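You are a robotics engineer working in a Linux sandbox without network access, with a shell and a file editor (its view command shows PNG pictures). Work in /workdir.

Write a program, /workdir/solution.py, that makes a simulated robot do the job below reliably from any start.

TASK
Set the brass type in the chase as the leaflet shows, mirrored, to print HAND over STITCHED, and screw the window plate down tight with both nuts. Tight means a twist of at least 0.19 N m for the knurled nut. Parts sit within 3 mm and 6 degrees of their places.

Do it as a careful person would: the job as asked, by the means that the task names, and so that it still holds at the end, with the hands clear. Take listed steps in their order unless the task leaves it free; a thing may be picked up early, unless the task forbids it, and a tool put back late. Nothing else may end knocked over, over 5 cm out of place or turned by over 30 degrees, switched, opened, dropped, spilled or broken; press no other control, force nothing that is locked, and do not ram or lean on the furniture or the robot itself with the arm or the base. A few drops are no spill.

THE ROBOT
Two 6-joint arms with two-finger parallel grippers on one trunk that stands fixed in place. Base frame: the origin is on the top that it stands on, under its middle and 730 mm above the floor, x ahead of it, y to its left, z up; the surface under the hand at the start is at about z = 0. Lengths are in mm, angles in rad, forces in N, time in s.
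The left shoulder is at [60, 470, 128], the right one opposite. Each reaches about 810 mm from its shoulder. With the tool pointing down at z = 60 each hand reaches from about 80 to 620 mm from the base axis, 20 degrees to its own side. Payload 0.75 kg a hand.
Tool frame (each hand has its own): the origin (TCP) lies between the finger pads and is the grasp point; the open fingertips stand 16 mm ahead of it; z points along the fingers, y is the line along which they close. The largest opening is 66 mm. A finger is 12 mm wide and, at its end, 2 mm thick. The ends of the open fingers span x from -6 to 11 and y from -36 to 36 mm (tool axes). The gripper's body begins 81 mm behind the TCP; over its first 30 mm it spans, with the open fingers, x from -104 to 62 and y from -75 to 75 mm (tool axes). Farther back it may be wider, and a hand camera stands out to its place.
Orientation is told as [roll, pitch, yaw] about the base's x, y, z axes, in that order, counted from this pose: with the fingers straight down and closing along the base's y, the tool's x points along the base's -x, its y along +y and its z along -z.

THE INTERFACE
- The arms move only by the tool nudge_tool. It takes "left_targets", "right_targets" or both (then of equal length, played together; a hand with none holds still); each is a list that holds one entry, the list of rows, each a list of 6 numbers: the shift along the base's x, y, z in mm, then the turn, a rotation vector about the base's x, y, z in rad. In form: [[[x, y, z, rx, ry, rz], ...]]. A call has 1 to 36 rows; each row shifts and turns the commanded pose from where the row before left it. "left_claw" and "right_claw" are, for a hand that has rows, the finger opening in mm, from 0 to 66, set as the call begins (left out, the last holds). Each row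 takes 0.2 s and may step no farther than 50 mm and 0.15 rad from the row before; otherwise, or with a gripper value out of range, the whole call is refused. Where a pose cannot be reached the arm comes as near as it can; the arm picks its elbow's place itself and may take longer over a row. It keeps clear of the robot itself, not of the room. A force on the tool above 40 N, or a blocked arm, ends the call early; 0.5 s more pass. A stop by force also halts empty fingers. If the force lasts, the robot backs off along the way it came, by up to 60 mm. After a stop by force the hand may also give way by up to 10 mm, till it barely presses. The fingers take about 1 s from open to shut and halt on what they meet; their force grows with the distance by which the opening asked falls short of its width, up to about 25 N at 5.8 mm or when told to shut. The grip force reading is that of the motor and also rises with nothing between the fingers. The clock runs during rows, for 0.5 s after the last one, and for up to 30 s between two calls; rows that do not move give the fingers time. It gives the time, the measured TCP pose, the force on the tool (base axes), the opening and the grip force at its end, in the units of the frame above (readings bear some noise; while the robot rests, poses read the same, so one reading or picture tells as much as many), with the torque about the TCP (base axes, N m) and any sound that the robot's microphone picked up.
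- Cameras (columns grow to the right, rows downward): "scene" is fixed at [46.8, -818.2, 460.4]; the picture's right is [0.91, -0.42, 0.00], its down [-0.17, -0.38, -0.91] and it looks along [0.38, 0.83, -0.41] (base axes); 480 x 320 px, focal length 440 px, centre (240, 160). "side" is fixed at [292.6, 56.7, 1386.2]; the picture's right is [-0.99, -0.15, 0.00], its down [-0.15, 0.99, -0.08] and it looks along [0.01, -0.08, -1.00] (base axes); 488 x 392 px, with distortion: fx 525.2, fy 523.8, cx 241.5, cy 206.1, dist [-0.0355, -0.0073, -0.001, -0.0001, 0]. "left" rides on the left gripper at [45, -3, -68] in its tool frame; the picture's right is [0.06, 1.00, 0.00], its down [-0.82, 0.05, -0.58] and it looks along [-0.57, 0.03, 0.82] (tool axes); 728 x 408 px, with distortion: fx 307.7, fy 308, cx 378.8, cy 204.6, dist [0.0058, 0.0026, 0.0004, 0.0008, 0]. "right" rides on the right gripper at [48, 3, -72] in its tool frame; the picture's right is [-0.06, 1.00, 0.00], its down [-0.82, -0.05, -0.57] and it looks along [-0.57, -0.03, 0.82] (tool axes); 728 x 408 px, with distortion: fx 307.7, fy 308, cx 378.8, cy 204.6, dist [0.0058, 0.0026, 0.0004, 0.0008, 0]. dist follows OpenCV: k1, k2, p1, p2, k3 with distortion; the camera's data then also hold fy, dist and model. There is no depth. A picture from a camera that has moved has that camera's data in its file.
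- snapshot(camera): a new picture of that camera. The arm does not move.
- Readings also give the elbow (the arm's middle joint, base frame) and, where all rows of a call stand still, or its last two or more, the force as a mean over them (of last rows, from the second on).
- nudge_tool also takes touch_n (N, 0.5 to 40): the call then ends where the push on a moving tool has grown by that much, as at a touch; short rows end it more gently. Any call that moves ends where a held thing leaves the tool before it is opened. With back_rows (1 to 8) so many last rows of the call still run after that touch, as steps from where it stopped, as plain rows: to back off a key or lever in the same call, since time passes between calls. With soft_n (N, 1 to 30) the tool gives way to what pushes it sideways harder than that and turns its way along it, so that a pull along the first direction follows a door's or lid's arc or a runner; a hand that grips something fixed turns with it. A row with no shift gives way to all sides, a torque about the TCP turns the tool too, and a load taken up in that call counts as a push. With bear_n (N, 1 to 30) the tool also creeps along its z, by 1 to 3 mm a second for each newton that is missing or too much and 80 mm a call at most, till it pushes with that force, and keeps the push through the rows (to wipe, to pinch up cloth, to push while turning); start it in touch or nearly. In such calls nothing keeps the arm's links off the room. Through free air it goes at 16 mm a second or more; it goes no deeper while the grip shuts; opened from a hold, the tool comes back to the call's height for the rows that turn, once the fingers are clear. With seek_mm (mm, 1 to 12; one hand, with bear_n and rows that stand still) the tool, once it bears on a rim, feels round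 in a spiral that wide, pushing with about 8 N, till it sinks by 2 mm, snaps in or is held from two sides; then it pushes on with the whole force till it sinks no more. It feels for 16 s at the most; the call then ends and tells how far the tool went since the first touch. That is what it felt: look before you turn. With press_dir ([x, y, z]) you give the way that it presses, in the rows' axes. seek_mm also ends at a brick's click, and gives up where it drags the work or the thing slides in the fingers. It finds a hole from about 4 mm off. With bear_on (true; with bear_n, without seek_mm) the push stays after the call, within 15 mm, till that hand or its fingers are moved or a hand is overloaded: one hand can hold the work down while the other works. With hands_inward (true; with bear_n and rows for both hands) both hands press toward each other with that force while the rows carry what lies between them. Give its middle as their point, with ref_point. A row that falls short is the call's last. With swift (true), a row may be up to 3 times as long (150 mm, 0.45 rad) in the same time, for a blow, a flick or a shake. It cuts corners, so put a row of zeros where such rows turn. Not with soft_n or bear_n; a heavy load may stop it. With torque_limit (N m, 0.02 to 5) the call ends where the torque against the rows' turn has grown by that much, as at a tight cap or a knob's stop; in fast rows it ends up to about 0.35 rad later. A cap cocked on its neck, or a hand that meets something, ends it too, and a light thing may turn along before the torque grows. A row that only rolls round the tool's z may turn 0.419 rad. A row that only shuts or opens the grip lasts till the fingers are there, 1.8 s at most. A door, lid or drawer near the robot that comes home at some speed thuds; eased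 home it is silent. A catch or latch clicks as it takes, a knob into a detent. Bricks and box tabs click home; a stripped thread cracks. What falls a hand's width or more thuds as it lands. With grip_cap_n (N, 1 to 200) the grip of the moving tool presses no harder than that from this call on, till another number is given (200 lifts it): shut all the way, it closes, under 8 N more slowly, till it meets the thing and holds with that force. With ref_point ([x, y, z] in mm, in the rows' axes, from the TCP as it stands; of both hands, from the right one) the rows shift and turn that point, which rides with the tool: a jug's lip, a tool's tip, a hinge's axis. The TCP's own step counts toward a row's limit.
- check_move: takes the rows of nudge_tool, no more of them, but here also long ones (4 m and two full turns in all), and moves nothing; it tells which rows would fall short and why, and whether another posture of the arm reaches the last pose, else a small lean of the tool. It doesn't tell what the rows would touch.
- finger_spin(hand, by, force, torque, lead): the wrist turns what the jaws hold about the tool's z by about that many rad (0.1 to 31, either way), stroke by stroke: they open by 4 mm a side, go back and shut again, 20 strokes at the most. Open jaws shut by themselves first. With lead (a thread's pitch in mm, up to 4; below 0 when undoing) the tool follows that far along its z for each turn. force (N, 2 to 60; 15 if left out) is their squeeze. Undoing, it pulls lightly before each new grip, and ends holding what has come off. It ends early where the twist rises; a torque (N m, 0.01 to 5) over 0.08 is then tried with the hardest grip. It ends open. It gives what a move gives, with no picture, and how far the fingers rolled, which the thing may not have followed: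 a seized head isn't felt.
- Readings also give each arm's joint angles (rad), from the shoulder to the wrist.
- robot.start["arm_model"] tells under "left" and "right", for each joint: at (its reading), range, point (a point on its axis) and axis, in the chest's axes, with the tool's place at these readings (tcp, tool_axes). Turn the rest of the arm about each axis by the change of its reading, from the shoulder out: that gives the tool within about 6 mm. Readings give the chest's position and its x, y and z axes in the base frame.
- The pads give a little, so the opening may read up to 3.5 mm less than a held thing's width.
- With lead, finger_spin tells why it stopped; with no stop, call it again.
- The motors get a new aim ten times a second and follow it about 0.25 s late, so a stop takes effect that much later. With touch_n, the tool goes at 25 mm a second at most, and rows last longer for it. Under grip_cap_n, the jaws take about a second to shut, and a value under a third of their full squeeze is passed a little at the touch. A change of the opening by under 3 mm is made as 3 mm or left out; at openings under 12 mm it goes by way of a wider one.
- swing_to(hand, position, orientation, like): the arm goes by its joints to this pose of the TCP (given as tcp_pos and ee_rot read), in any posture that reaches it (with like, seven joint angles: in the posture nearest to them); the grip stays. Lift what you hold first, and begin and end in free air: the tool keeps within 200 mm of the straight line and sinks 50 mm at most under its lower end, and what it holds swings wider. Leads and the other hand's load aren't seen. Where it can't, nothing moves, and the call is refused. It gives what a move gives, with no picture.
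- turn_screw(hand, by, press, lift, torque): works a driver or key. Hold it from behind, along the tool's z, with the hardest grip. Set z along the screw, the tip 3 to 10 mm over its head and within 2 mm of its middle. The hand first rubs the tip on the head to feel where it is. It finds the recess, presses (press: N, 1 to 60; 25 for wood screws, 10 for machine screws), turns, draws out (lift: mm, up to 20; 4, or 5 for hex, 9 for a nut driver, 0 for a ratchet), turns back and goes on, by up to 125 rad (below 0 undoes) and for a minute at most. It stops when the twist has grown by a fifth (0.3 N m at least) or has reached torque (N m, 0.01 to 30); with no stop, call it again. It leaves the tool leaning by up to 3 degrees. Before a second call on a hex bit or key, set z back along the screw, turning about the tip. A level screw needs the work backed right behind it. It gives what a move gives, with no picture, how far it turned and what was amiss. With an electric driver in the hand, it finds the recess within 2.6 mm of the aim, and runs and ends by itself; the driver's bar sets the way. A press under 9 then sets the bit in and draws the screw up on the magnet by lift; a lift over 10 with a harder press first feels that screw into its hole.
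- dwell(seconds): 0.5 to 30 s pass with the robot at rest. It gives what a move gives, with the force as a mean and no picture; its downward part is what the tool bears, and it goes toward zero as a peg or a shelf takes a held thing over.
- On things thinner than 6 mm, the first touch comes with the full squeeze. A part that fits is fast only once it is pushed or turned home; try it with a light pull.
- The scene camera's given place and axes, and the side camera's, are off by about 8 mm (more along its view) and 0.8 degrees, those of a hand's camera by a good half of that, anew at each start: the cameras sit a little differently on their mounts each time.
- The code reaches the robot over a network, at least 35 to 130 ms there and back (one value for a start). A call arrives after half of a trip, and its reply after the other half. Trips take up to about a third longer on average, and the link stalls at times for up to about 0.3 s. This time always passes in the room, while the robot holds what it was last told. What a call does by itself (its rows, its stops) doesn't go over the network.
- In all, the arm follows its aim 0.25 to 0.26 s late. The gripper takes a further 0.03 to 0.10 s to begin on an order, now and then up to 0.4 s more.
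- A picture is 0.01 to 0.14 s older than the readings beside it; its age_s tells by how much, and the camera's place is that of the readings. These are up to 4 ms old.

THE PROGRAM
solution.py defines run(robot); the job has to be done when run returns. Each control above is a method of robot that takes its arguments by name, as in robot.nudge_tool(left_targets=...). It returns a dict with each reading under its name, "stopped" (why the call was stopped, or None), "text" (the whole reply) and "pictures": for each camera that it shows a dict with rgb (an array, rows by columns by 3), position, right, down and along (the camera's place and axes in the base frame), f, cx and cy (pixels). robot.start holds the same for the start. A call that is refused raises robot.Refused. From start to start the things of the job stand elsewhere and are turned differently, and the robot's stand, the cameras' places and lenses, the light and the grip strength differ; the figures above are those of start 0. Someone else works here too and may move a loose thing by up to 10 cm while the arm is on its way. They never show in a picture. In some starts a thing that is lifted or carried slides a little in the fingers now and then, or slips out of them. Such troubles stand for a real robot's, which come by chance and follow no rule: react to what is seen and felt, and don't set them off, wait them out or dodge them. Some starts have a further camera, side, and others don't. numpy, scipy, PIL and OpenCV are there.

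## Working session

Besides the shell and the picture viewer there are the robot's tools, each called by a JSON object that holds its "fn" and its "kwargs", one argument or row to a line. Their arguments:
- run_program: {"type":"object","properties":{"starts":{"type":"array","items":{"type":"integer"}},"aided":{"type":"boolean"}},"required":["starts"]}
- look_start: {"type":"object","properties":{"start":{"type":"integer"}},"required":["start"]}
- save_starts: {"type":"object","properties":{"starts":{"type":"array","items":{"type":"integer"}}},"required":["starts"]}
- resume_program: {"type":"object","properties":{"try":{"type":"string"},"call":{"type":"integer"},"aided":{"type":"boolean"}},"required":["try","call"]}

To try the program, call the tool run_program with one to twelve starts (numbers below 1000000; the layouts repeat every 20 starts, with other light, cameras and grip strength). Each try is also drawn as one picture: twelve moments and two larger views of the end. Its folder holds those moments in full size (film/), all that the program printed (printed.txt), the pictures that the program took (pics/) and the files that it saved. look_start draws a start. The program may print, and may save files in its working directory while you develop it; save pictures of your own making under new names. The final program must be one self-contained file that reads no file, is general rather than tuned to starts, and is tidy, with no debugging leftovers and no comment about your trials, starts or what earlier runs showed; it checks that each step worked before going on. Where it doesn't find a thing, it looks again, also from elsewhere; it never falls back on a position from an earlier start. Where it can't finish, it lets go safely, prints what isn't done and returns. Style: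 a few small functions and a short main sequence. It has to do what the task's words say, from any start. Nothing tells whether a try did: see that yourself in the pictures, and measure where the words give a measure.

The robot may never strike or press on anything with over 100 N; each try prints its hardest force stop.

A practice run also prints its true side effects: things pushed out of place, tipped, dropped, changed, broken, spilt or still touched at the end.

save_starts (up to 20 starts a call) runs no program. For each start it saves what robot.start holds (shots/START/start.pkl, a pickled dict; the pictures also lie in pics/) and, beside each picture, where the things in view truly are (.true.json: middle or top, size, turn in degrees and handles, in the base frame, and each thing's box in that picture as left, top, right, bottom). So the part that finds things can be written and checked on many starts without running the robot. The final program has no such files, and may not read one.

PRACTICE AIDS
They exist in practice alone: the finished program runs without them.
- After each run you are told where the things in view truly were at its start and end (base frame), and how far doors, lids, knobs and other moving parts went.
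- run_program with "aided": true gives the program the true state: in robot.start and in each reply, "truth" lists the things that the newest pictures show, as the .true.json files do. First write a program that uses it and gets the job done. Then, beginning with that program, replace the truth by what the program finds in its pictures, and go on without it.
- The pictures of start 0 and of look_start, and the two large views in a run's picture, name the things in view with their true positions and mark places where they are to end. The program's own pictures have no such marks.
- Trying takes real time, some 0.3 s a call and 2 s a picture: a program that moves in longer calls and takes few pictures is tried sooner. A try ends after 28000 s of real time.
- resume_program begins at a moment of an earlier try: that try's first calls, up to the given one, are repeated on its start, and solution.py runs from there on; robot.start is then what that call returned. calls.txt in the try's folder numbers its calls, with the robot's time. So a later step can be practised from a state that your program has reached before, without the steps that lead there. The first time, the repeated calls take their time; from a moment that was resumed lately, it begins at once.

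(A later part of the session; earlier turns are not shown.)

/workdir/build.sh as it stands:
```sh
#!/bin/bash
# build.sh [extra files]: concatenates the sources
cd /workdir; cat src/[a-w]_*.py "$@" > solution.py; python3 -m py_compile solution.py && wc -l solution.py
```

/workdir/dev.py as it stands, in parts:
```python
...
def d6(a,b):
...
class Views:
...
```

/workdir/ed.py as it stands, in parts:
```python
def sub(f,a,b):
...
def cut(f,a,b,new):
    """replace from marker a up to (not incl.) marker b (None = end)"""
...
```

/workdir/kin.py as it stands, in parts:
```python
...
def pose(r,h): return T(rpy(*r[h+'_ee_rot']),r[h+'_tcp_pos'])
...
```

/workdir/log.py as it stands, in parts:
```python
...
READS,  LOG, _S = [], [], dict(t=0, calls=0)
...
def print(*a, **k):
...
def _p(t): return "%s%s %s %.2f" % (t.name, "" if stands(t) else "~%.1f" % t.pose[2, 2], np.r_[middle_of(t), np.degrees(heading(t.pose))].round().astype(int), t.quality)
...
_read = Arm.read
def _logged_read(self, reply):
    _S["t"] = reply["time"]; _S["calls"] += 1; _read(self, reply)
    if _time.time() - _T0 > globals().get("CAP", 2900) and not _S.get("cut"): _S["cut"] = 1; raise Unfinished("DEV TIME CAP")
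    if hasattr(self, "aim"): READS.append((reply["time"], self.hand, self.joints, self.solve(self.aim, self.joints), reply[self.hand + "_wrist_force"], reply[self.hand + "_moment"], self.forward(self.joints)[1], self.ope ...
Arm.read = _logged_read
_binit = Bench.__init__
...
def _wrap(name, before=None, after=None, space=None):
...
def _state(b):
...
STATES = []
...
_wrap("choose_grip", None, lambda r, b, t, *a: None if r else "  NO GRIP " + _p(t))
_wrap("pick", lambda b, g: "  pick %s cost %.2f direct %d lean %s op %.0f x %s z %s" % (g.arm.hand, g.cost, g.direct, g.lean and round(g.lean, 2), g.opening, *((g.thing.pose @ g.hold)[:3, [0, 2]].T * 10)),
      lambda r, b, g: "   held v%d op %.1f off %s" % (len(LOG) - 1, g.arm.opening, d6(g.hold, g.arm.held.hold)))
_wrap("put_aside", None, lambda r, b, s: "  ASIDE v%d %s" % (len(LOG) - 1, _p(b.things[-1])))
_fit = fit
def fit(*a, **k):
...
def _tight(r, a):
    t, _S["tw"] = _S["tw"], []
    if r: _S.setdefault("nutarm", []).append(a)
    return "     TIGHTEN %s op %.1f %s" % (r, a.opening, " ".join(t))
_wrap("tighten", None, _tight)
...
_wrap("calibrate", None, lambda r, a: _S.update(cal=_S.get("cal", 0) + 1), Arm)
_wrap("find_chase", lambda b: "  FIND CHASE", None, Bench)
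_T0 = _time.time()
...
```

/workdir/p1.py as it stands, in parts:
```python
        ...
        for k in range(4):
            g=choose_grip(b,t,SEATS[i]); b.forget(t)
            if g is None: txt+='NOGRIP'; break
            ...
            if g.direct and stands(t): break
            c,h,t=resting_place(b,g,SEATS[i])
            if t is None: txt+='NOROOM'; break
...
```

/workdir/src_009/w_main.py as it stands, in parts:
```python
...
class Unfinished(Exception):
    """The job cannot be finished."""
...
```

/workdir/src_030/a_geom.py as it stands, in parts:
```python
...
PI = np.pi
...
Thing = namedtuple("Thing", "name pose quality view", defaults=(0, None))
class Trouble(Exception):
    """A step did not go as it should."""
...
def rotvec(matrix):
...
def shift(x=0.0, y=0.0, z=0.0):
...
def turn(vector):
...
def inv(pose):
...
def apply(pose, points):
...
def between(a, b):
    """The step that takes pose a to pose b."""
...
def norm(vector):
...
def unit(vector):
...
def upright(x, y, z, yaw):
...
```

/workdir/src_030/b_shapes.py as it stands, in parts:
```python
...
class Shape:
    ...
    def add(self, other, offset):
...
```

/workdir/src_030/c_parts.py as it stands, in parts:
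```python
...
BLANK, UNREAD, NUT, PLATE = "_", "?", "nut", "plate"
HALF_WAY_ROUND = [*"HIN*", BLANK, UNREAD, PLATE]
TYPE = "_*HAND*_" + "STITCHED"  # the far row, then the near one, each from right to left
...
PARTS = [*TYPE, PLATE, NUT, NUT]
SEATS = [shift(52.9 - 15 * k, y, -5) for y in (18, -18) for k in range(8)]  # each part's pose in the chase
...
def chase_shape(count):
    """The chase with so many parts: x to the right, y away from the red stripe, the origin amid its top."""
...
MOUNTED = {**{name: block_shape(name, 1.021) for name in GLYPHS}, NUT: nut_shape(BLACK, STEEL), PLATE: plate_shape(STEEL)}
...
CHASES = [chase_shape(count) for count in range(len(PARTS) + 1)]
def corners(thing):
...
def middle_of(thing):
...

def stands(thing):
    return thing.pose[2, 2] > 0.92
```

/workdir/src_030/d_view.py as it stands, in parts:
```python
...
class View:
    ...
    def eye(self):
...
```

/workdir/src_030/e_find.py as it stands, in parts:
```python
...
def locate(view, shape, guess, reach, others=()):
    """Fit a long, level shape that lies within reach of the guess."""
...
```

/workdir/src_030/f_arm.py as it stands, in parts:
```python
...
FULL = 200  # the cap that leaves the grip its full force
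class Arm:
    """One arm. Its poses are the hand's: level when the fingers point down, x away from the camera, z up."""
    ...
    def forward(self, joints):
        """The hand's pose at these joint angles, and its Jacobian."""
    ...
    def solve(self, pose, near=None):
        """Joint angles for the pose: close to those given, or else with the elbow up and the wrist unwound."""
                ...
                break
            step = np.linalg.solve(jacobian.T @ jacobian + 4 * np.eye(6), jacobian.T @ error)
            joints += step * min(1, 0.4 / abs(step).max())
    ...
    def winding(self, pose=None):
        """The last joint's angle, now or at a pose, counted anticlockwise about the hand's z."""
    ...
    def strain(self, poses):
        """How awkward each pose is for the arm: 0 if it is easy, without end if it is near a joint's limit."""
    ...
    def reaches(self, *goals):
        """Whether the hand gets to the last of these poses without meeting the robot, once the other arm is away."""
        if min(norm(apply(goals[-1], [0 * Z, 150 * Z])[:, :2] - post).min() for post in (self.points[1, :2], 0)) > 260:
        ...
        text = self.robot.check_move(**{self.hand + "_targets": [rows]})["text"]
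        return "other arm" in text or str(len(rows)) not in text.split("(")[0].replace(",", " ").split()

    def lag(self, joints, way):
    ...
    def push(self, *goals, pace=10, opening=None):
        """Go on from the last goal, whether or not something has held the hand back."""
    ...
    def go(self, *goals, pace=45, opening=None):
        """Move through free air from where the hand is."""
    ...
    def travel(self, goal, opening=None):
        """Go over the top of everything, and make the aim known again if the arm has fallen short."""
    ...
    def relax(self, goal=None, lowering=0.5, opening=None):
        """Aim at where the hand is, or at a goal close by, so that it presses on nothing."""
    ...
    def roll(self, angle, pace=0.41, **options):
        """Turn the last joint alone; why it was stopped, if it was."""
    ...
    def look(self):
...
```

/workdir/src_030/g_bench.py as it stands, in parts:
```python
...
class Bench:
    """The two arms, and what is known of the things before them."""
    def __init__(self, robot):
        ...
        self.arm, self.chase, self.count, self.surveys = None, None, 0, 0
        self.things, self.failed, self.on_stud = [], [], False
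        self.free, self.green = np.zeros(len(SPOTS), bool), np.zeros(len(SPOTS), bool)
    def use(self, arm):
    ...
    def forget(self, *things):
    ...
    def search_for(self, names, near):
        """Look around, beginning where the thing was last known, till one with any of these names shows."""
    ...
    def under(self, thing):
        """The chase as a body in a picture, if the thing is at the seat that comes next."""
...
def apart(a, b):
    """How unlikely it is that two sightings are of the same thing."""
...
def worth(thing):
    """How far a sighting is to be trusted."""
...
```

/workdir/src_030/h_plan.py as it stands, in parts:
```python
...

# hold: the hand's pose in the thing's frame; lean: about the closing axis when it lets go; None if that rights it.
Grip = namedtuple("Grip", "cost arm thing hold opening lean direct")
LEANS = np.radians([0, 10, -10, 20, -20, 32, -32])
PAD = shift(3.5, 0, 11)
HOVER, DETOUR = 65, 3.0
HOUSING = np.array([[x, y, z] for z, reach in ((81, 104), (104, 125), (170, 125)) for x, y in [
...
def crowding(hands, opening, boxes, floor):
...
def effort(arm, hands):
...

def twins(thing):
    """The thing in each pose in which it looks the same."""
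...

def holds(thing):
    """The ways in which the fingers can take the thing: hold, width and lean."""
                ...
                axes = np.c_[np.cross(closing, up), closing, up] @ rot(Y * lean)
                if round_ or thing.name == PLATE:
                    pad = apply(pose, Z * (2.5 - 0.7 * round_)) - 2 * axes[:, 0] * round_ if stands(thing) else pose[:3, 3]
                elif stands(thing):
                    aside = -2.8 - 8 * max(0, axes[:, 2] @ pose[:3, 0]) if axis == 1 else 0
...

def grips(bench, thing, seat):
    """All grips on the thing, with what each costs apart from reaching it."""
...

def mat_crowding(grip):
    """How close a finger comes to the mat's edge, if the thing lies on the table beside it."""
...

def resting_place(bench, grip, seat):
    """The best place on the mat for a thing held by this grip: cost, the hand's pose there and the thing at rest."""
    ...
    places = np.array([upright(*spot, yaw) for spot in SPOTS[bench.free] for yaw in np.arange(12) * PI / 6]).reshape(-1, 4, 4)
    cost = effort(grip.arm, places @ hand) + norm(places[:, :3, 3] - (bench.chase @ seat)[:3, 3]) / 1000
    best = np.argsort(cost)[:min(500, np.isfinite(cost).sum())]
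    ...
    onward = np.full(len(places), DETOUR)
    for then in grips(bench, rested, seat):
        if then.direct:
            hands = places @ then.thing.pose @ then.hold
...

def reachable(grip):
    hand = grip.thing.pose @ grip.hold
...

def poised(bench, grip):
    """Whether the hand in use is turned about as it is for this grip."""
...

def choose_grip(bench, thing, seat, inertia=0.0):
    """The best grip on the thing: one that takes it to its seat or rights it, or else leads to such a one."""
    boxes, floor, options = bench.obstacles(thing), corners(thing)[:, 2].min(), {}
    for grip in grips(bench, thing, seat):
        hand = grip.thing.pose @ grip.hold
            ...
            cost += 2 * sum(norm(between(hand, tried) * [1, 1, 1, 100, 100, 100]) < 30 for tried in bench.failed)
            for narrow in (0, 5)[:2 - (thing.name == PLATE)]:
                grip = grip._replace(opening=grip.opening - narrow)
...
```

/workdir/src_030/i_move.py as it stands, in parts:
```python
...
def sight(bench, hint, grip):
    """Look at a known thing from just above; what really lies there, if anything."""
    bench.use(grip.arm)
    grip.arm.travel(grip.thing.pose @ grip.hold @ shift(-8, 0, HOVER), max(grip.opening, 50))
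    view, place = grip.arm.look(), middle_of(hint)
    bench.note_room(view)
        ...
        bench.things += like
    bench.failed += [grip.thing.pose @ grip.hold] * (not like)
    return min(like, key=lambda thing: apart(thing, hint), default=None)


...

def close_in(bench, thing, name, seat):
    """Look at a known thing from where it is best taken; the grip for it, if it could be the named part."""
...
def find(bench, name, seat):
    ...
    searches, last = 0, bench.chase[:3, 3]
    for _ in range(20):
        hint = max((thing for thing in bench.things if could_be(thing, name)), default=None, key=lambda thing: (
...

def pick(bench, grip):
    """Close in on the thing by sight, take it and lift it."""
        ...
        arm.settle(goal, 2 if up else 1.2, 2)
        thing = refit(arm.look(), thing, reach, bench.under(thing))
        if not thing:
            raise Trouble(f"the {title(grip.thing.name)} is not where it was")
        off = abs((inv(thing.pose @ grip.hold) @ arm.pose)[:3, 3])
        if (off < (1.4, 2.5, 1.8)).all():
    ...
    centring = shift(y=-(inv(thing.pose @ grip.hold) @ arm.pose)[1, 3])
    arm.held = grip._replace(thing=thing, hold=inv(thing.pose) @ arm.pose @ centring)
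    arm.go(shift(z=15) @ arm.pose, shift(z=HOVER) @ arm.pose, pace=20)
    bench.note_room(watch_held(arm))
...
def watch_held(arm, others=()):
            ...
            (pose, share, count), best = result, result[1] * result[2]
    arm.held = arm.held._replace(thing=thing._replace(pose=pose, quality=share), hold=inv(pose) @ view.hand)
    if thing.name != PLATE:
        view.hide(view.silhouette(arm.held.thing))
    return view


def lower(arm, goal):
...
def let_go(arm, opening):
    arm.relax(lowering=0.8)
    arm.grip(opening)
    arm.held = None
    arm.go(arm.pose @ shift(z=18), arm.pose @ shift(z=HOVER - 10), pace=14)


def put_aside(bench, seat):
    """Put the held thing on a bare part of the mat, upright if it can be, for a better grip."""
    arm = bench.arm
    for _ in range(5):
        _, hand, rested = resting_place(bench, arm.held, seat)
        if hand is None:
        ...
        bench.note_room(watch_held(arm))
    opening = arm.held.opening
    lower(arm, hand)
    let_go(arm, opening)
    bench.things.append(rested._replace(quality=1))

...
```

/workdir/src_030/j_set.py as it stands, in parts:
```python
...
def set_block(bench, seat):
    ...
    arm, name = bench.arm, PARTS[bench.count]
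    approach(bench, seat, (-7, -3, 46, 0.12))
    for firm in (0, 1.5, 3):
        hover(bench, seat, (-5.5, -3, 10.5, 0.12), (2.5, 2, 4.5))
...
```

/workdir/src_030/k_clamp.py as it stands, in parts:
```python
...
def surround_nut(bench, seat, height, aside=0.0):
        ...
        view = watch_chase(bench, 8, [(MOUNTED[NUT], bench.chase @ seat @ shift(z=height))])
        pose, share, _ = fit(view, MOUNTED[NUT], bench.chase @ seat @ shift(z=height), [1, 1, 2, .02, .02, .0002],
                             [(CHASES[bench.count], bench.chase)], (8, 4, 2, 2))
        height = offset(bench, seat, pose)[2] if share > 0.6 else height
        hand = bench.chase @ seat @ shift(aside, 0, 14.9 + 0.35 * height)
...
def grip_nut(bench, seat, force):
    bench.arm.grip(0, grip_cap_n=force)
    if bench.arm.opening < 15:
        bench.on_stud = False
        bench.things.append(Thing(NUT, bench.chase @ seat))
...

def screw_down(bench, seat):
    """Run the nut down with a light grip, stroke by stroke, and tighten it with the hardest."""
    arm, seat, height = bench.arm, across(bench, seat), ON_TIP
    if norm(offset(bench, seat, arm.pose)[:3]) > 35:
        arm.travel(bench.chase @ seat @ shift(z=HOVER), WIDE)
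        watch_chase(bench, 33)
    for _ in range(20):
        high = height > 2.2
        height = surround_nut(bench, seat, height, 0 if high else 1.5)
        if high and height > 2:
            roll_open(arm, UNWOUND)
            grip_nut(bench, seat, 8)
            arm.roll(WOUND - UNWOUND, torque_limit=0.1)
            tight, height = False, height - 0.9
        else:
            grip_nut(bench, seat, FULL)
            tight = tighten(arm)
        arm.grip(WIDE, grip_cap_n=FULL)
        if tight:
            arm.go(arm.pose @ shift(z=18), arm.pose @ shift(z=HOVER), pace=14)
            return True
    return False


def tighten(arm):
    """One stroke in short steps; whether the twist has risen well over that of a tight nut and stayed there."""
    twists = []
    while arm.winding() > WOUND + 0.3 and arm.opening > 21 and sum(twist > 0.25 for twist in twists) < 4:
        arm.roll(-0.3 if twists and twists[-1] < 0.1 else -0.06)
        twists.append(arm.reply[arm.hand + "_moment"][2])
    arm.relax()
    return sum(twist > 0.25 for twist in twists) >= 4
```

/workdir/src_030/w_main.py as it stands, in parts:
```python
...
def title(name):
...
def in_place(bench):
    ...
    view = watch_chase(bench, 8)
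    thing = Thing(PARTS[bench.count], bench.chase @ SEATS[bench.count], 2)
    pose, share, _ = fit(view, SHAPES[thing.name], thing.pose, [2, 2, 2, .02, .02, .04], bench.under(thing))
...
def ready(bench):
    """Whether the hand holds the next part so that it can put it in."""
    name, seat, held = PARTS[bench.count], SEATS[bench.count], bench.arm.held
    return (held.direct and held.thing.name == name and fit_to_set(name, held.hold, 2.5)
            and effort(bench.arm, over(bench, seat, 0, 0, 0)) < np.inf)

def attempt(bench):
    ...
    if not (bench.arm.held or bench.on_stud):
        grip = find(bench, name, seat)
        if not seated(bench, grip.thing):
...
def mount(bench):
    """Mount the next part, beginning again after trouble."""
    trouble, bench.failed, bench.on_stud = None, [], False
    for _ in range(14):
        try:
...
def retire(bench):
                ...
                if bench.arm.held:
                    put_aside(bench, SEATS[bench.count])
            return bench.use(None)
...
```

```bash
cd /workdir
cat > /tmp/e.py <<'E'
from ed import *
sub('f_arm.py','step = np.linalg.solve(jacobian.T @ jacobian + 4 * np.eye(6), jacobian.T @ error)','step = np.linalg.solve(jacobian.T @ jacobian + (4 + 120 * min(norm(error), 40)) * np.eye(6), jacobian.T @ error)')
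sub('f_arm.py','''"""Whether the hand gets to the last of these poses without meeting the robot, once the other arm is away."""''','''"""Whether the hand gets to these poses without meeting the robot; None while the other arm is in the way."""''')
sub('f_arm.py','''        return "other arm" in text or str(len(rows)) not in text.split("(")[0].replace(",", " ").split()
''','''        short = text.split("(")[0].replace(",", " ").split()
        return None if "other arm" in text else all(str(len(rows) - k) not in short for k in range(len(goals)))
''')
sub('g_bench.py','self.things, self.failed, self.on_stud = [], [], False','self.things, self.failed, self.troubles, self.on_stud, self.strokes = [], [], 0, False, 0')
sub('c_parts.py','''def stands(thing):
    return thing.pose[2, 2] > 0.92
''','''def stands(thing):
    return thing.pose[2, 2] > 0.92


def turned_over(thing):
    return thing._replace(pose=thing.pose @ turn(X * PI))
''')
sub('h_plan.py','''# hold: the hand's pose in the thing's frame; lean: about the closing axis when it lets go; None if that rights it.
Grip = namedtuple("Grip", "cost arm thing hold opening lean direct")''','''# thing: as it is once the fingers have shut; skew: its pose before that, and hold: the hand's pose, both in its frame;
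# lean: about the closing axis when the hand lets go, None if it is to right the thing.
Grip = namedtuple("Grip", "cost arm thing skew hold opening lean direct")''')
sub('h_plan.py','HOVER, DETOUR = 65, 3.0','HOVER, DETOUR, SKEWED = 65, 3.0, 4.0')
cut('h_plan.py','def twins(thing):','def holds(thing):','''def effort_to_set(bench, arm, name, hold):
    """How awkward it is to bring a thing so held to the next seat, tilted as it is on the way in."""
    seat = bench.chase @ SEATS[bench.count]
    return max(effort(arm, seat @ hold), arm.strain(seat @ shift(z=46) @ turn(-0.12 * X * (name != NUT)) @ hold))


def twins(thing):
    """The thing in each pose in which it looks the same."""
    if thing.name != NUT:
        turns = [turn(Z * half) for half in (0, PI)[:1 + (thing.name in HALF_WAY_ROUND)]]
    elif abs(thing.pose[2, 2]) > 0.92:
        turns = [turn(Z * angle) for angle in np.arange(6) * PI / 6]
    else:
        turns = [turn(Z * np.arctan2(thing.pose[2, 1], thing.pose[2, 0])) @ turn(Y * half) for half in (0, PI)]
    return [thing._replace(pose=thing.pose @ step) for step in turns]


def shoved(thing):
    """The thing as it is, and as the shutting fingers can turn it: on the spot, and a leaning nut onto its rim."""
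    axis, middle = thing.pose[:3, 2], middle_of(thing)
    if thing.name == PLATE or thing.name == NUT and abs(axis[2]) > 0.92:
        return [thing]
    tips = [0 * Z] + [unit(np.cross(Z, axis)) * np.arcsin(axis[2])] * int(thing.name == NUT and abs(axis[2]) > 0.3)
    turns = [upright(*middle, yaw) @ turn(tip) @ shift(*-middle) for tip in tips for yaw in (0, -0.5, 0.5)]
    return [thing] + [thing._replace(pose=step @ thing.pose) for step in turns[1:]]


''')
sub('h_plan.py','''                if round_ or thing.name == PLATE:
                    pad = apply(pose, Z * (2.5 - 0.7 * round_)) - 2 * axes[:, 0] * round_ if stands(thing) else pose[:3, 3]
''','''                if round_ and not stands(thing):
                    pad = pose[:3, 3] + 9.5 * up * (axis == 2)
                elif round_ or thing.name == PLATE:
                    pad = apply(pose, Z * (2.5 - 0.7 * round_)) - 2 * axes[:, 0] * round_
''')
cut('h_plan.py','def grips(bench, thing, seat):','def mat_crowding','''def grips(bench, thing):
    """All grips on the thing, with what each costs apart from reaching it."""
    for twin, taken in [(twin, taken) for twin in twins(thing) for taken in shoved(twin)]:
        for hold, width, lean in holds(taken):
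            if taken is not twin:
                points = apply(inv(taken.pose @ hold), corners(twin))
                width = 2 * abs(points[(abs(points[:, 0] + 2.5) < 9.5) & (points[:, 2] > -17), 1]).max(initial=width / 2)
            left = righting(thing.name, hold)[1]
            tips = 2.0 if thing.name == NUT else 0.55 if twin.pose[2, 2] > -0.7 else 0.8
            rights = abs(hold[2, 1]) < 0.3 and -0.01 < left < tips
            for arm in bench.arms:
                at_seat = effort_to_set(bench, arm, thing.name, hold) if fit_to_set(thing.name, hold) else np.inf
                direct = at_seat < np.inf if stands(thing) else rights
                onward = DETOUR if not direct else at_seat + 0.2 * (hold[0, 0] < 0) if stands(thing) else 2 * left
                cost = onward + abs(lean) + abs((taken.pose @ hold)[2, 1]) + 0.05 * (arm is not bench.arm)
                yield Grip(cost + SKEWED * (taken is not twin), arm, taken, inv(taken.pose) @ twin.pose, hold,
                           min(width + 14, 66), None if rights else lean, direct)


''')
sub('h_plan.py','def resting_place(bench, grip, seat):','def resting_place(bench, grip):')
sub('h_plan.py','(bench.chase @ seat)[:3, 3]) / 1000','(bench.chase @ SEATS[bench.count])[:3, 3]) / 1000')
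sub('h_plan.py','''    for then in grips(bench, rested, seat):
        if then.direct:''','''    for then in grips(bench, rested):
        if then.direct and then.cost < DETOUR:''')
cut('h_plan.py','def reachable(grip):','def poised','''def lookout(grip):
    return grip.thing.pose @ grip.hold @ shift(-8, 0, HOVER)


def reachable(grip):
    return grip.arm.reaches(lookout(grip), grip.thing.pose @ grip.hold @ shift(z=-4))


''')
sub('h_plan.py','def choose_grip(bench, thing, seat, inertia=0.0):','def choose_grip(bench, thing, inertia=0.0):')
sub('h_plan.py','    for grip in grips(bench, thing, seat):','    for grip in grips(bench, thing):')
cut('h_plan.py','            for narrow in (0, 5)',None,'''            for narrow in (0, 5, 10)[:1 if thing.name == PLATE else 3]:
                option = grip._replace(opening=grip.opening - narrow)
                room = crowding(hand[None], option.opening, boxes, floor)[0] + mat_crowding(option) + (narrow / 8.5) ** 3
                options.setdefault((grip.arm, *hand.round(2).flat), []).append(option._replace(cost=cost + room))
    best, count = (np.inf, None), 0
    for grip in sorted((min(same, key=lambda grip: grip.cost) for same in options.values()), key=lambda grip: grip.cost):
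        if grip.cost >= best[0] or count == 16:
            break
        reached = grip.cost + 0.5 * (not grip.direct) < best[0] and reachable(grip)
        if reached is not False:
            onward = 0 if grip.direct else min(resting_place(bench, grip)[0], 99)
            best, count = min(best, (grip.cost + onward + 5 * (not reached), grip), key=lambda pair: pair[0]), count + 1
    return best[1]
''')
sub('h_plan.py','reached = grip.cost + 0.5 * (not grip.direct) < best[0] and reachable(grip)','reached = reachable(grip) if grip.cost + 0.5 * (not grip.direct) < best[0] else False')
# i_move
sub('i_move.py','''    bench.use(grip.arm)
    grip.arm.travel(grip.thing.pose @ grip.hold @ shift(-8, 0, HOVER), max(grip.opening, 50))
    view, place''','''    bench.failed.append(grip.thing.pose @ grip.hold)
    grip.arm.travel(lookout(grip), max(grip.opening, 50))
    view, place''')
sub('i_move.py','''    bench.failed += [grip.thing.pose @ grip.hold] * (not like)
    return min(like, key=lambda thing: apart(thing, hint), default=None)
''','''    if like:
        bench.failed.pop()
        thing = min(like, key=lambda thing: apart(thing, hint))
        return turned_over(thing) if stands(thing) and hint.name == NUT and stands(turned_over(hint)) else thing
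''')
cut('i_move.py','def close_in(','def pick(','''def close_in(bench, thing, name):
    """Look at a known thing from where it is best taken; the grip for it, if it could be the named part."""
    for looks in range(6):
        grip = choose_grip(bench, thing, 0.3 * looks ** 2)
        if grip and looks and poised(bench, grip):
            return grip
        if grip and grip.arm is not bench.arm:
            bench.use(grip.arm)
            grip = grip if reachable(grip) else choose_grip(bench, thing)
        if not grip and looks < 2:  # it may prove to be within reach when seen from nearby
            nearer = shift(*30 * unit(np.r_[(350, 0) - middle_of(thing)[:2], 0]))
            grip = choose_grip(bench, thing._replace(pose=nearer @ thing.pose, view=None))
        thing = sight(bench, thing, grip) if grip else bench.forget(thing)
        if not (thing and could_be(thing, name)):
            return None


def find(bench, name):
    """Bring a hand over a thing that could be the named part, searching if none is known; the grip for it."""
    searches, last = 0, (bench.chase @ SEATS[bench.count])[:3, 3]
    for _ in range(20):
        hint = max((thing for thing in bench.things if could_be(thing, name)), default=None, key=lambda thing: (
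            worth(thing) + 0.1 * stands(thing) + 0.2 * (thing.name == name) + len(bench.under(thing))
            - norm(middle_of(thing) - (bench.chase @ SEATS[bench.count])[:3, 3]) / 2000))
        if hint:
            last, grip = middle_of(hint), close_in(bench, hint, name)
            if grip:
                return grip
        elif searches < 3:
            searches += 1
            bench.search_for([name, UNREAD][:1 + (name in TYPE)], last)
    raise Unfinished(f"the {title(name)} was not found within reach")


''')
sub('i_move.py','''    bench.failed.append(grip.thing.pose @ grip.hold)
    grip.arm.travel(lookout''','''    bench.use(grip.arm)
    bench.failed.append(grip.thing.pose @ grip.hold)
    grip.arm.travel(lookout''')
sub('i_move.py','''        thing = refit(arm.look(), thing, reach, bench.under(thing))
        if not thing:
            raise Trouble(f"the {title(grip.thing.name)} is not where it was")
''','''        seen = refit(arm.look(), thing._replace(pose=thing.pose @ grip.skew), reach, bench.under(thing))
        if not seen:
            raise Trouble(f"the {title(thing.name)} is not where it was")
        thing = seen._replace(pose=seen.pose @ inv(grip.skew))
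''')
sub('i_move.py','''    arm.held = grip._replace(thing=thing, hold=inv(thing.pose) @ arm.pose @ centring)
''','''    arm.held, bench.troubles = grip._replace(thing=thing, hold=inv(thing.pose) @ arm.pose @ centring), 0
''')
sub('i_move.py','''    arm.grip(opening)
    arm.held = None''','''    arm.grip(opening, grip_cap_n=FULL)
    arm.held = None''')
sub('i_move.py','def put_aside(bench, seat):','''def roll_over(arm, angle):
    """Draw a lightly held nut along the mat, so that it rolls over its edge by about that angle."""
    arm.grip(0, grip_cap_n=8)
    way = unit(np.cross(Z, arm.pose[:3, 1])) * (13 * angle + 4)
    arm.push(shift(*way) @ arm.forward(arm.plan)[0], pace=3)


def put_aside(bench):''')
sub('i_move.py','resting_place(bench, arm.held, seat)','resting_place(bench, arm.held)')
sub('i_move.py','''    opening = arm.held.opening
    lower(arm, hand)
    let_go(arm, opening)
''','''    held = arm.held
    lower(arm, hand)
    if held.thing.name == NUT and held.lean is None and righting(NUT, held.hold)[1] > 0.9:
        roll_over(arm, righting(NUT, held.hold)[1] - 0.8)
    let_go(arm, max(held.opening, arm.opening + 10))
''')
sub('i_move.py','''    arm = bench.arm
    below =''','''    arm = bench.arm
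    bench.troubles += 1
    below =''')
# j_set
sub('j_set.py','''    approach(bench, seat, (-7, -3, 46, 0.12))
''','''    approach(bench, seat, (-9, -3, 46, 0.12))
    arm.go(over(bench, seat, -9, -3, 34, 0.12), over(bench, seat, -8, -3, 18, 0.12), pace=12)
''')
# k_clamp
sub('k_clamp.py','''            arm.held = None
            return True''','''            arm.held, bench.strokes = None, 0
            return True''')
sub('k_clamp.py','''        pose, share, _ = fit(view, MOUNTED[NUT], bench.chase @ seat @ shift(z=height), [1, 1, 2, .02, .02, .0002],
                             [(CHASES[bench.count], bench.chase)], (8, 4, 2, 2))
''','''        pose, share, _ = max((fit(view, MOUNTED[NUT], bench.chase @ seat @ shift(z=z), [1, 1, 2, .02, .02, .0002],
                                  [(CHASES[bench.count], bench.chase)], (8, 4, 2, 2)) for z in (height, 1)),
                             key=lambda result: result[1])
''')
cut('k_clamp.py','def screw_down',None,'''def screw_down(bench, seat):
    """Run the nut down with a light grip, stroke by stroke, and tighten it with the hardest; whether it is tight."""
    arm, seat, height, firm = bench.arm, across(bench, seat), ON_TIP, 0
    if norm(offset(bench, seat, arm.pose)[:3]) > 35:
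        arm.travel(bench.chase @ seat @ shift(z=HOVER), WIDE)
        watch_chase(bench, 33)
    while firm < 2:
        high = height > 2.2
        height = surround_nut(bench, seat, height, 0 if high else 1.5)
        if height < ON_TIP - 3 - 1.2 * bench.strokes:  # it takes the thread with one face only, else it slides down
            bench.things.append(turned_over(Thing(NUT, bench.chase @ seat @ shift(z=height), 1)))
            bench.on_stud = False
            break
        if bench.strokes > 22:
            raise Unfinished("the nut does not get tight")
        if high and height > 2:
            roll_open(arm, UNWOUND)
            grip_nut(bench, seat, 8)
            arm.roll(WOUND - UNWOUND, torque_limit=0.1)
            height -= 0.9
        else:
            grip_nut(bench, seat, FULL)
            twist = tighten(arm)
            firm += (twist > 0.25) + (twist > 0.31)
        arm.grip(WIDE, grip_cap_n=FULL)
    arm.go(arm.pose @ shift(z=18), arm.pose @ shift(z=HOVER), pace=14)
    return firm >= 2


def tighten(arm):
    """One stroke in short steps, till the twist stays well over that of a tight nut; the twist that it has borne."""
    twists = [0.0] * 3
    while arm.winding() > WOUND + 0.3 and arm.opening > 21 and sum(twist > 0.25 for twist in twists) < 4:
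        arm.roll(-0.3 if len(twists) > 3 and twists[-1] < 0.1 else -0.06)
        twists.append(float(arm.reply[arm.hand + "_moment"][2]))
    arm.relax()
    return sorted(twists)[-3]
''')
sub('k_clamp.py','''    bench.arm.grip(0, grip_cap_n=force)
''','''    bench.arm.grip(0, grip_cap_n=force)
    bench.strokes += 1
''')
# main
sub('w_main.py','thing = Thing(PARTS[bench.count], bench.chase @ SEATS[bench.count], 2)','thing = Thing(PARTS[bench.count], bench.chase @ SEATS[bench.count], 1)')
sub('w_main.py','''    name, seat, held = PARTS[bench.count], SEATS[bench.count], bench.arm.held
    return (held.direct and held.thing.name == name and fit_to_set(name, held.hold, 2.5)
            and effort(bench.arm, over(bench, seat, 0, 0, 0)) < np.inf)''','''    name, held = PARTS[bench.count], bench.arm.held
    return (held.direct and held.thing.name == name and fit_to_set(name, held.hold, 2.5) and bench.troubles < 3
            and effort(bench.arm, over(bench, SEATS[bench.count], 0, 0, 0)) < np.inf)''')
sub('w_main.py','grip = find(bench, name, seat)','grip = find(bench, name)')
sub('w_main.py','            put_aside(bench, seat)','            put_aside(bench)')
sub('w_main.py','put_aside(bench, SEATS[bench.count])','put_aside(bench)')
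sub('w_main.py','for _ in range(14):','for _ in range(20):')
sub('log.py','lambda r, b, s: "  ASIDE','lambda r, b: "  ASIDE')
sub('log.py','''    if r: _S.setdefault("nutarm", []).append(a)
    return "     TIGHTEN %s op %.1f %s" % (r, a.opening, " ".join(t))''','''    return "     TIGHTEN %.2f op %.1f %s" % (r, a.opening, " ".join(t[-8:]))''')
sub('log.py','''    _S["t"] = reply["time"]; _S["calls"] += 1; _read(self, reply)
''','''    _S["t"] = reply["time"]; _S["calls"] += 1; _read(self, reply)
    if hasattr(self, "aim") and any(w in reply["text"] for w in ("short", "reach", "near")): print("   TEXT", _S["t"], reply["stopped"], [l[:300] for l in reply["text"].split("\\n") if any(w in l for w in ("short", "reach", "near"))])
''')
sub('log.py','''"  pick %s cost %.2f direct %d lean %s op %.0f x %s z %s" % (g.arm.hand,''','''"  pick %s skew %.1f cost %.2f direct %d lean %s op %.0f x %s z %s" % (g.arm.hand, norm(rotvec(g.skew)),''')
sub('log.py','_wrap("find_chase"','''_wrap("roll_over", lambda a, angle: "   ROLL OVER %.2f op %.1f hold %s" % (angle, a.opening, d6(a.held.hold, np.eye(4))), lambda r, a, angle: "    after v%d op %.1f F %s" % (a.look().n, a.opening, a.reply[a.hand + "_wrist_force"]))
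_wrap("find_chase"''')
E
./py /tmp/e.py && sed -i 's/choose_grip(b,t,SEATS\[i\])/choose_grip(b,t)/; s/resting_place(b,g,SEATS\[i\])/resting_place(b,g)/' p1.py && sed -i 's/close_in(bench, thing, name, seat)/close_in(bench, thing, name)/; s/put_aside(bench, seat)/put_aside(bench)/' x4.py && ./build.sh log.py && head -20 dev.py && time ./py p1.py "[16,10,7,15,0]"
```

```text
1782 solution.py
import glob,pickle,time
for _f in sorted(glob.glob('/workdir/src/[a-w]_*.py')): exec(compile(open(_f).read(),_f,'exec'))
np.set_printoptions(precision=2,suppress=True,linewidth=190)
def show(im): return np.clip(255*(np.maximum(im[...,::-1],0)/230.)**0.7,0,255).astype(np.uint8)
def draw(v,bodies,box=None,sc=4,others=()):
    if box is None:
        c=v.project(bodies[0][1][:3,3]).astype(int); box=(c[0]-45,c[1]-45,c[0]+45,c[1]+45)
    x0,y0,x1,y1=box; im=cv2.copyMakeBorder(show(v.rgb),300,300,300,300,0)[max(0,y0+300):y1+300,max(0,x0+300):x1+300]
    if im.shape[:2]!=(y1-y0,x1-x0): im=np.zeros((y1-y0,x1-x0,3),np.uint8)
    im=cv2.resize(im,None,fx=sc,fy=sc,interpolation=cv2.INTER_CUBIC)
    for i,(sh,p) in enumerate(bodies):
        l,n,ch=expected_edges(v,sh,p,[b for j,b in enumerate(bodies) if j!=i]+list(others))
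        for u,c in zip((v.project(apply(p,l))-[x0,y0]+.5)*sc-.5,ch): cv2.circle(im,tuple((u*16).astype(int)),16 if sc>1.5 else 8,[(255,255,0),(255,0,0),(0,255,255),(0,255,0),(0,0,255)][c],-1,cv2.LINE_AA,4)
    return im
def sheet(ims,cols,out='view/a.png'):
    ims=list(ims);H=max(i.shape[0] for i in ims);W=max(i.shape[1] for i in ims)
    ims=[cv2.copyMakeBorder(i,0,H-i.shape[0],0,W-i.shape[1],0) for i in ims]
    while len(ims)%cols: ims.append(ims[0]*0)
    cv2.imwrite(out,np.vstack([np.hstack(ims[i:i+cols]) for i in range(0,len(ims),cols)]))
def label(im,t): cv2.putText(im,str(t),(3,14),0,0.5,(255,255,255),3); cv2.putText(im,str(t),(3,14),0,0.5,(0,0,0),1); return im
16 [425.  28.] 6s _:r10(0.5) *:r9(0.5) H:l-32(0.8) A:l-32(0.7) N:r-32(0.8) D:l-20(0.7) *:none _:l-32(0.8) S:r10(0.4) T:r9(0.4) I:l-10(0.5) T:r-20(0.8) C:l-10(0.4) H:l0(0.3) E:l0(0.2) D:l0(0.1)
10 [250.  46.] 5s _:r0(0.2) *:r0(0.2) H:l0(0.1) A:l0(0.1) N:l-10(0.3) D:l0(0.1) *:none _:r-20(0.7) S:r0(0.2) T:r0(0.2) I:l0(0.1) T:r0(0.4) C:l0(0.1) H:l0(0.0) E:l0(0.0) D:l-20(0.7)
7 [250.  46.] 8s _:r0(0.2) *:l99(3.4)l99(1.3)l0(0.0) H:l0(0.0) A:l0(0.0) N:r10(0.4) D:l0(0.1) *:r99(1.3)l0(0.1) _:r-20(0.7) S:r0(0.2) T:r0(0.2) I:l0(0.1) T:r0(0.4) C:l0(0.1) H:none E:l0(0.3) D:l0(0.0)
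15 [335.   6.] 9s _:r-10(0.3) *:r-9(0.2) H:l0(0.2) A:l0(0.2) N:r0(0.3) D:l0(0.4) *:l99(3.0)l99(1.3)r0(0.1) _:r-10(0.3) S:r-19(0.5) T:r-10(0.4) I:l0(0.4) T:r-10(0.2) C:l0(0.4) H:l9(0.5) E:none D:l10(0.4)
0 [337. -60.] 6s _:r0(0.2) *:r0(0.2) H:l-32(0.7) A:l-20(0.6) N:r0(0.2) D:l-20(0.5) *:none _:r0(0.3) S:r0(0.1) T:r0(0.1) I:l-20(0.6) T:r0(0.2) C:l10(0.7) H:l-10(0.3) E:l-10(0.3) D:r-9(3.4)r0(0.2)
real	0m35.788s
user	0m35.870s
sys	0m0.152s
```

```bash
cd /workdir && ./py - <<'E'
from ed import *
sub('w_main.py','trouble, bench.failed, bench.on_stud = None, [], False','trouble, bench.failed, bench.on_stud, bench.strokes = None, [], False, 0')
E
cat > /tmp/z.py <<'E'
from dev import *
st=pickle.load(open('shots/0/start.pkl','rb'))
class P: start=st
a=Arm(P,'left'); rng=np.random.default_rng(0); errs=[]; t0=time.time()
while len(errs)<400:
    g=upright(rng.uniform(50,520),rng.uniform(-150,450),rng.uniform(15,220),rng.uniform(-3.14,3.14))@turn(Y*rng.uniform(-.6,.6))
    if np.isfinite(a.strain(g)): j=a.solve(g); errs.append((norm(between(a.forward(j)[0],g)*[1,1,1,200,200,200]),j[2],j[4],abs(j[5])))
errs=np.array(errs); print(np.sort(errs[:,0])[-8:],errs[:,1:].min(0),errs[:,1:].max(0),time.time()-t0)
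for run in ('030_start0','030_start1','030_start9','030_start19','030_start12','030_start2'):
    V=Views(run); out=[]; last=None
    for i,e in enumerate(V.L):
        if e['tag']=='surround_nut' and len(out)<9 and (V.L[i-1]['tag']!='surround_nut' or V.L[i-2]['tag']!='surround_nut'):
            v=V[i]; c=locate(v,CHASES[e['count']],e['chase'],8)[0]; seat=SEATS[e['count']]
            R=[fit(v,MOUNTED[NUT],c@seat@shift(z=z),[1,1,2,.02,.02,.0002],[(CHASES[e['count']],c)],(8,4,2,2)) for z in (6.3,1)]
            out.append(' '.join('%.1f/%.2f'%((inv(c@seat)@r[0])[2,3],r[1]) for r in R))
    print(run,' | '.join(out))
E
./py /tmp/z.py
```

```text
[0. 0. 0. 0. 0. 0. 0. 0.] [0.51 0.36 0.01] [2.87 2.05 2.78] 0.6658930778503418
030_start0 6.5/0.76 6.3/0.75 | 6.5/0.79 6.3/0.80 | 6.5/0.87 6.3/0.87 | 6.6/0.89 6.4/0.87 | 4.4/0.85 3.9/0.84 | 3.8/0.86 3.6/0.86
030_start1 6.6/0.78 6.5/0.79 | 5.9/0.78 5.8/0.80 | 6.8/0.88 6.7/0.88 | 6.9/0.88 6.7/0.88
030_start9 6.7/0.84 6.6/0.84 | 6.0/0.82 5.9/0.82 | 7.2/0.94 7.1/0.94 | 6.2/0.92 6.1/0.92 | 1.5/0.86 1.2/0.86 | 0.7/0.87 0.5/0.87
030_start19 6.3/0.79 6.1/0.79 | 5.5/0.75 5.3/0.74 | 7.0/0.92 6.8/0.92 | 6.3/0.93 6.1/0.93
030_start12 6.1/0.92 6.0/0.92 | 6.1/0.91 5.9/0.90 | 3.6/0.36 0.9/0.79 | 7.2/0.29 0.7/0.88 | 1.7/0.77 1.2/0.79 | 0.8/0.83 0.7/0.82 | 2.4/0.70 1.7/0.71 | 1.2/0.81 1.0/0.81
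030_start2 1.3/0.79 1.1/0.80 | 1.3/0.92 1.2/0.92 | 3.1/0.78 2.5/0.78 | 1.3/0.88 1.1/0.88
```

```bash
cd /workdir && sed -n '1,/^def main/p' x4.py | head -n -1 > x7.py && cat >> x7.py <<'E'
CAP = 1500
def main(robot):
    bench = Bench(robot); prepare(bench); out = []
    for t in list(bench.things):
        if t.name not in (PLATE, NUT) and min(norm(middle_of(t)[:2] - a.points[1, :2]) for a in bench.arms) < 170:
            print("== RESCUE", _p(t), "t=%.0f view %d" % (_S["t"], len(LOG))); STATES.append(_state(bench))
            print("RESULT", _p(t), rescue(bench, t))
    CHASES[16] = CHASES[0]
    for n in (17, 18, 19):
        CHASES[n] = chase_shape(0); CHASES[n].play = 0.6
        for name, seat in zip(PARTS[16:n], SEATS[16:]): CHASES[n].add(MOUNTED[name], seat[:3, 3])
        CHASES[n].marks = CHASES[n].marks[abs(CHASES[n].marks[:, 0]) < 70]
    CHASES[16] = chase_shape(0); CHASES[16].edges = CHASES[16].edges[(abs(CHASES[16].edges[:, :2]) > (117, 37)).any(1)]
    bench.count = 16
    try:
        while bench.count < len(PARTS): mount(bench)
        print("RESULT done")
    except Unfinished as reason: print("RESULT", reason, bench.count)
    retire(bench)
E
./build.sh log.py x7.py
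```

```text
1826 solution.py
```

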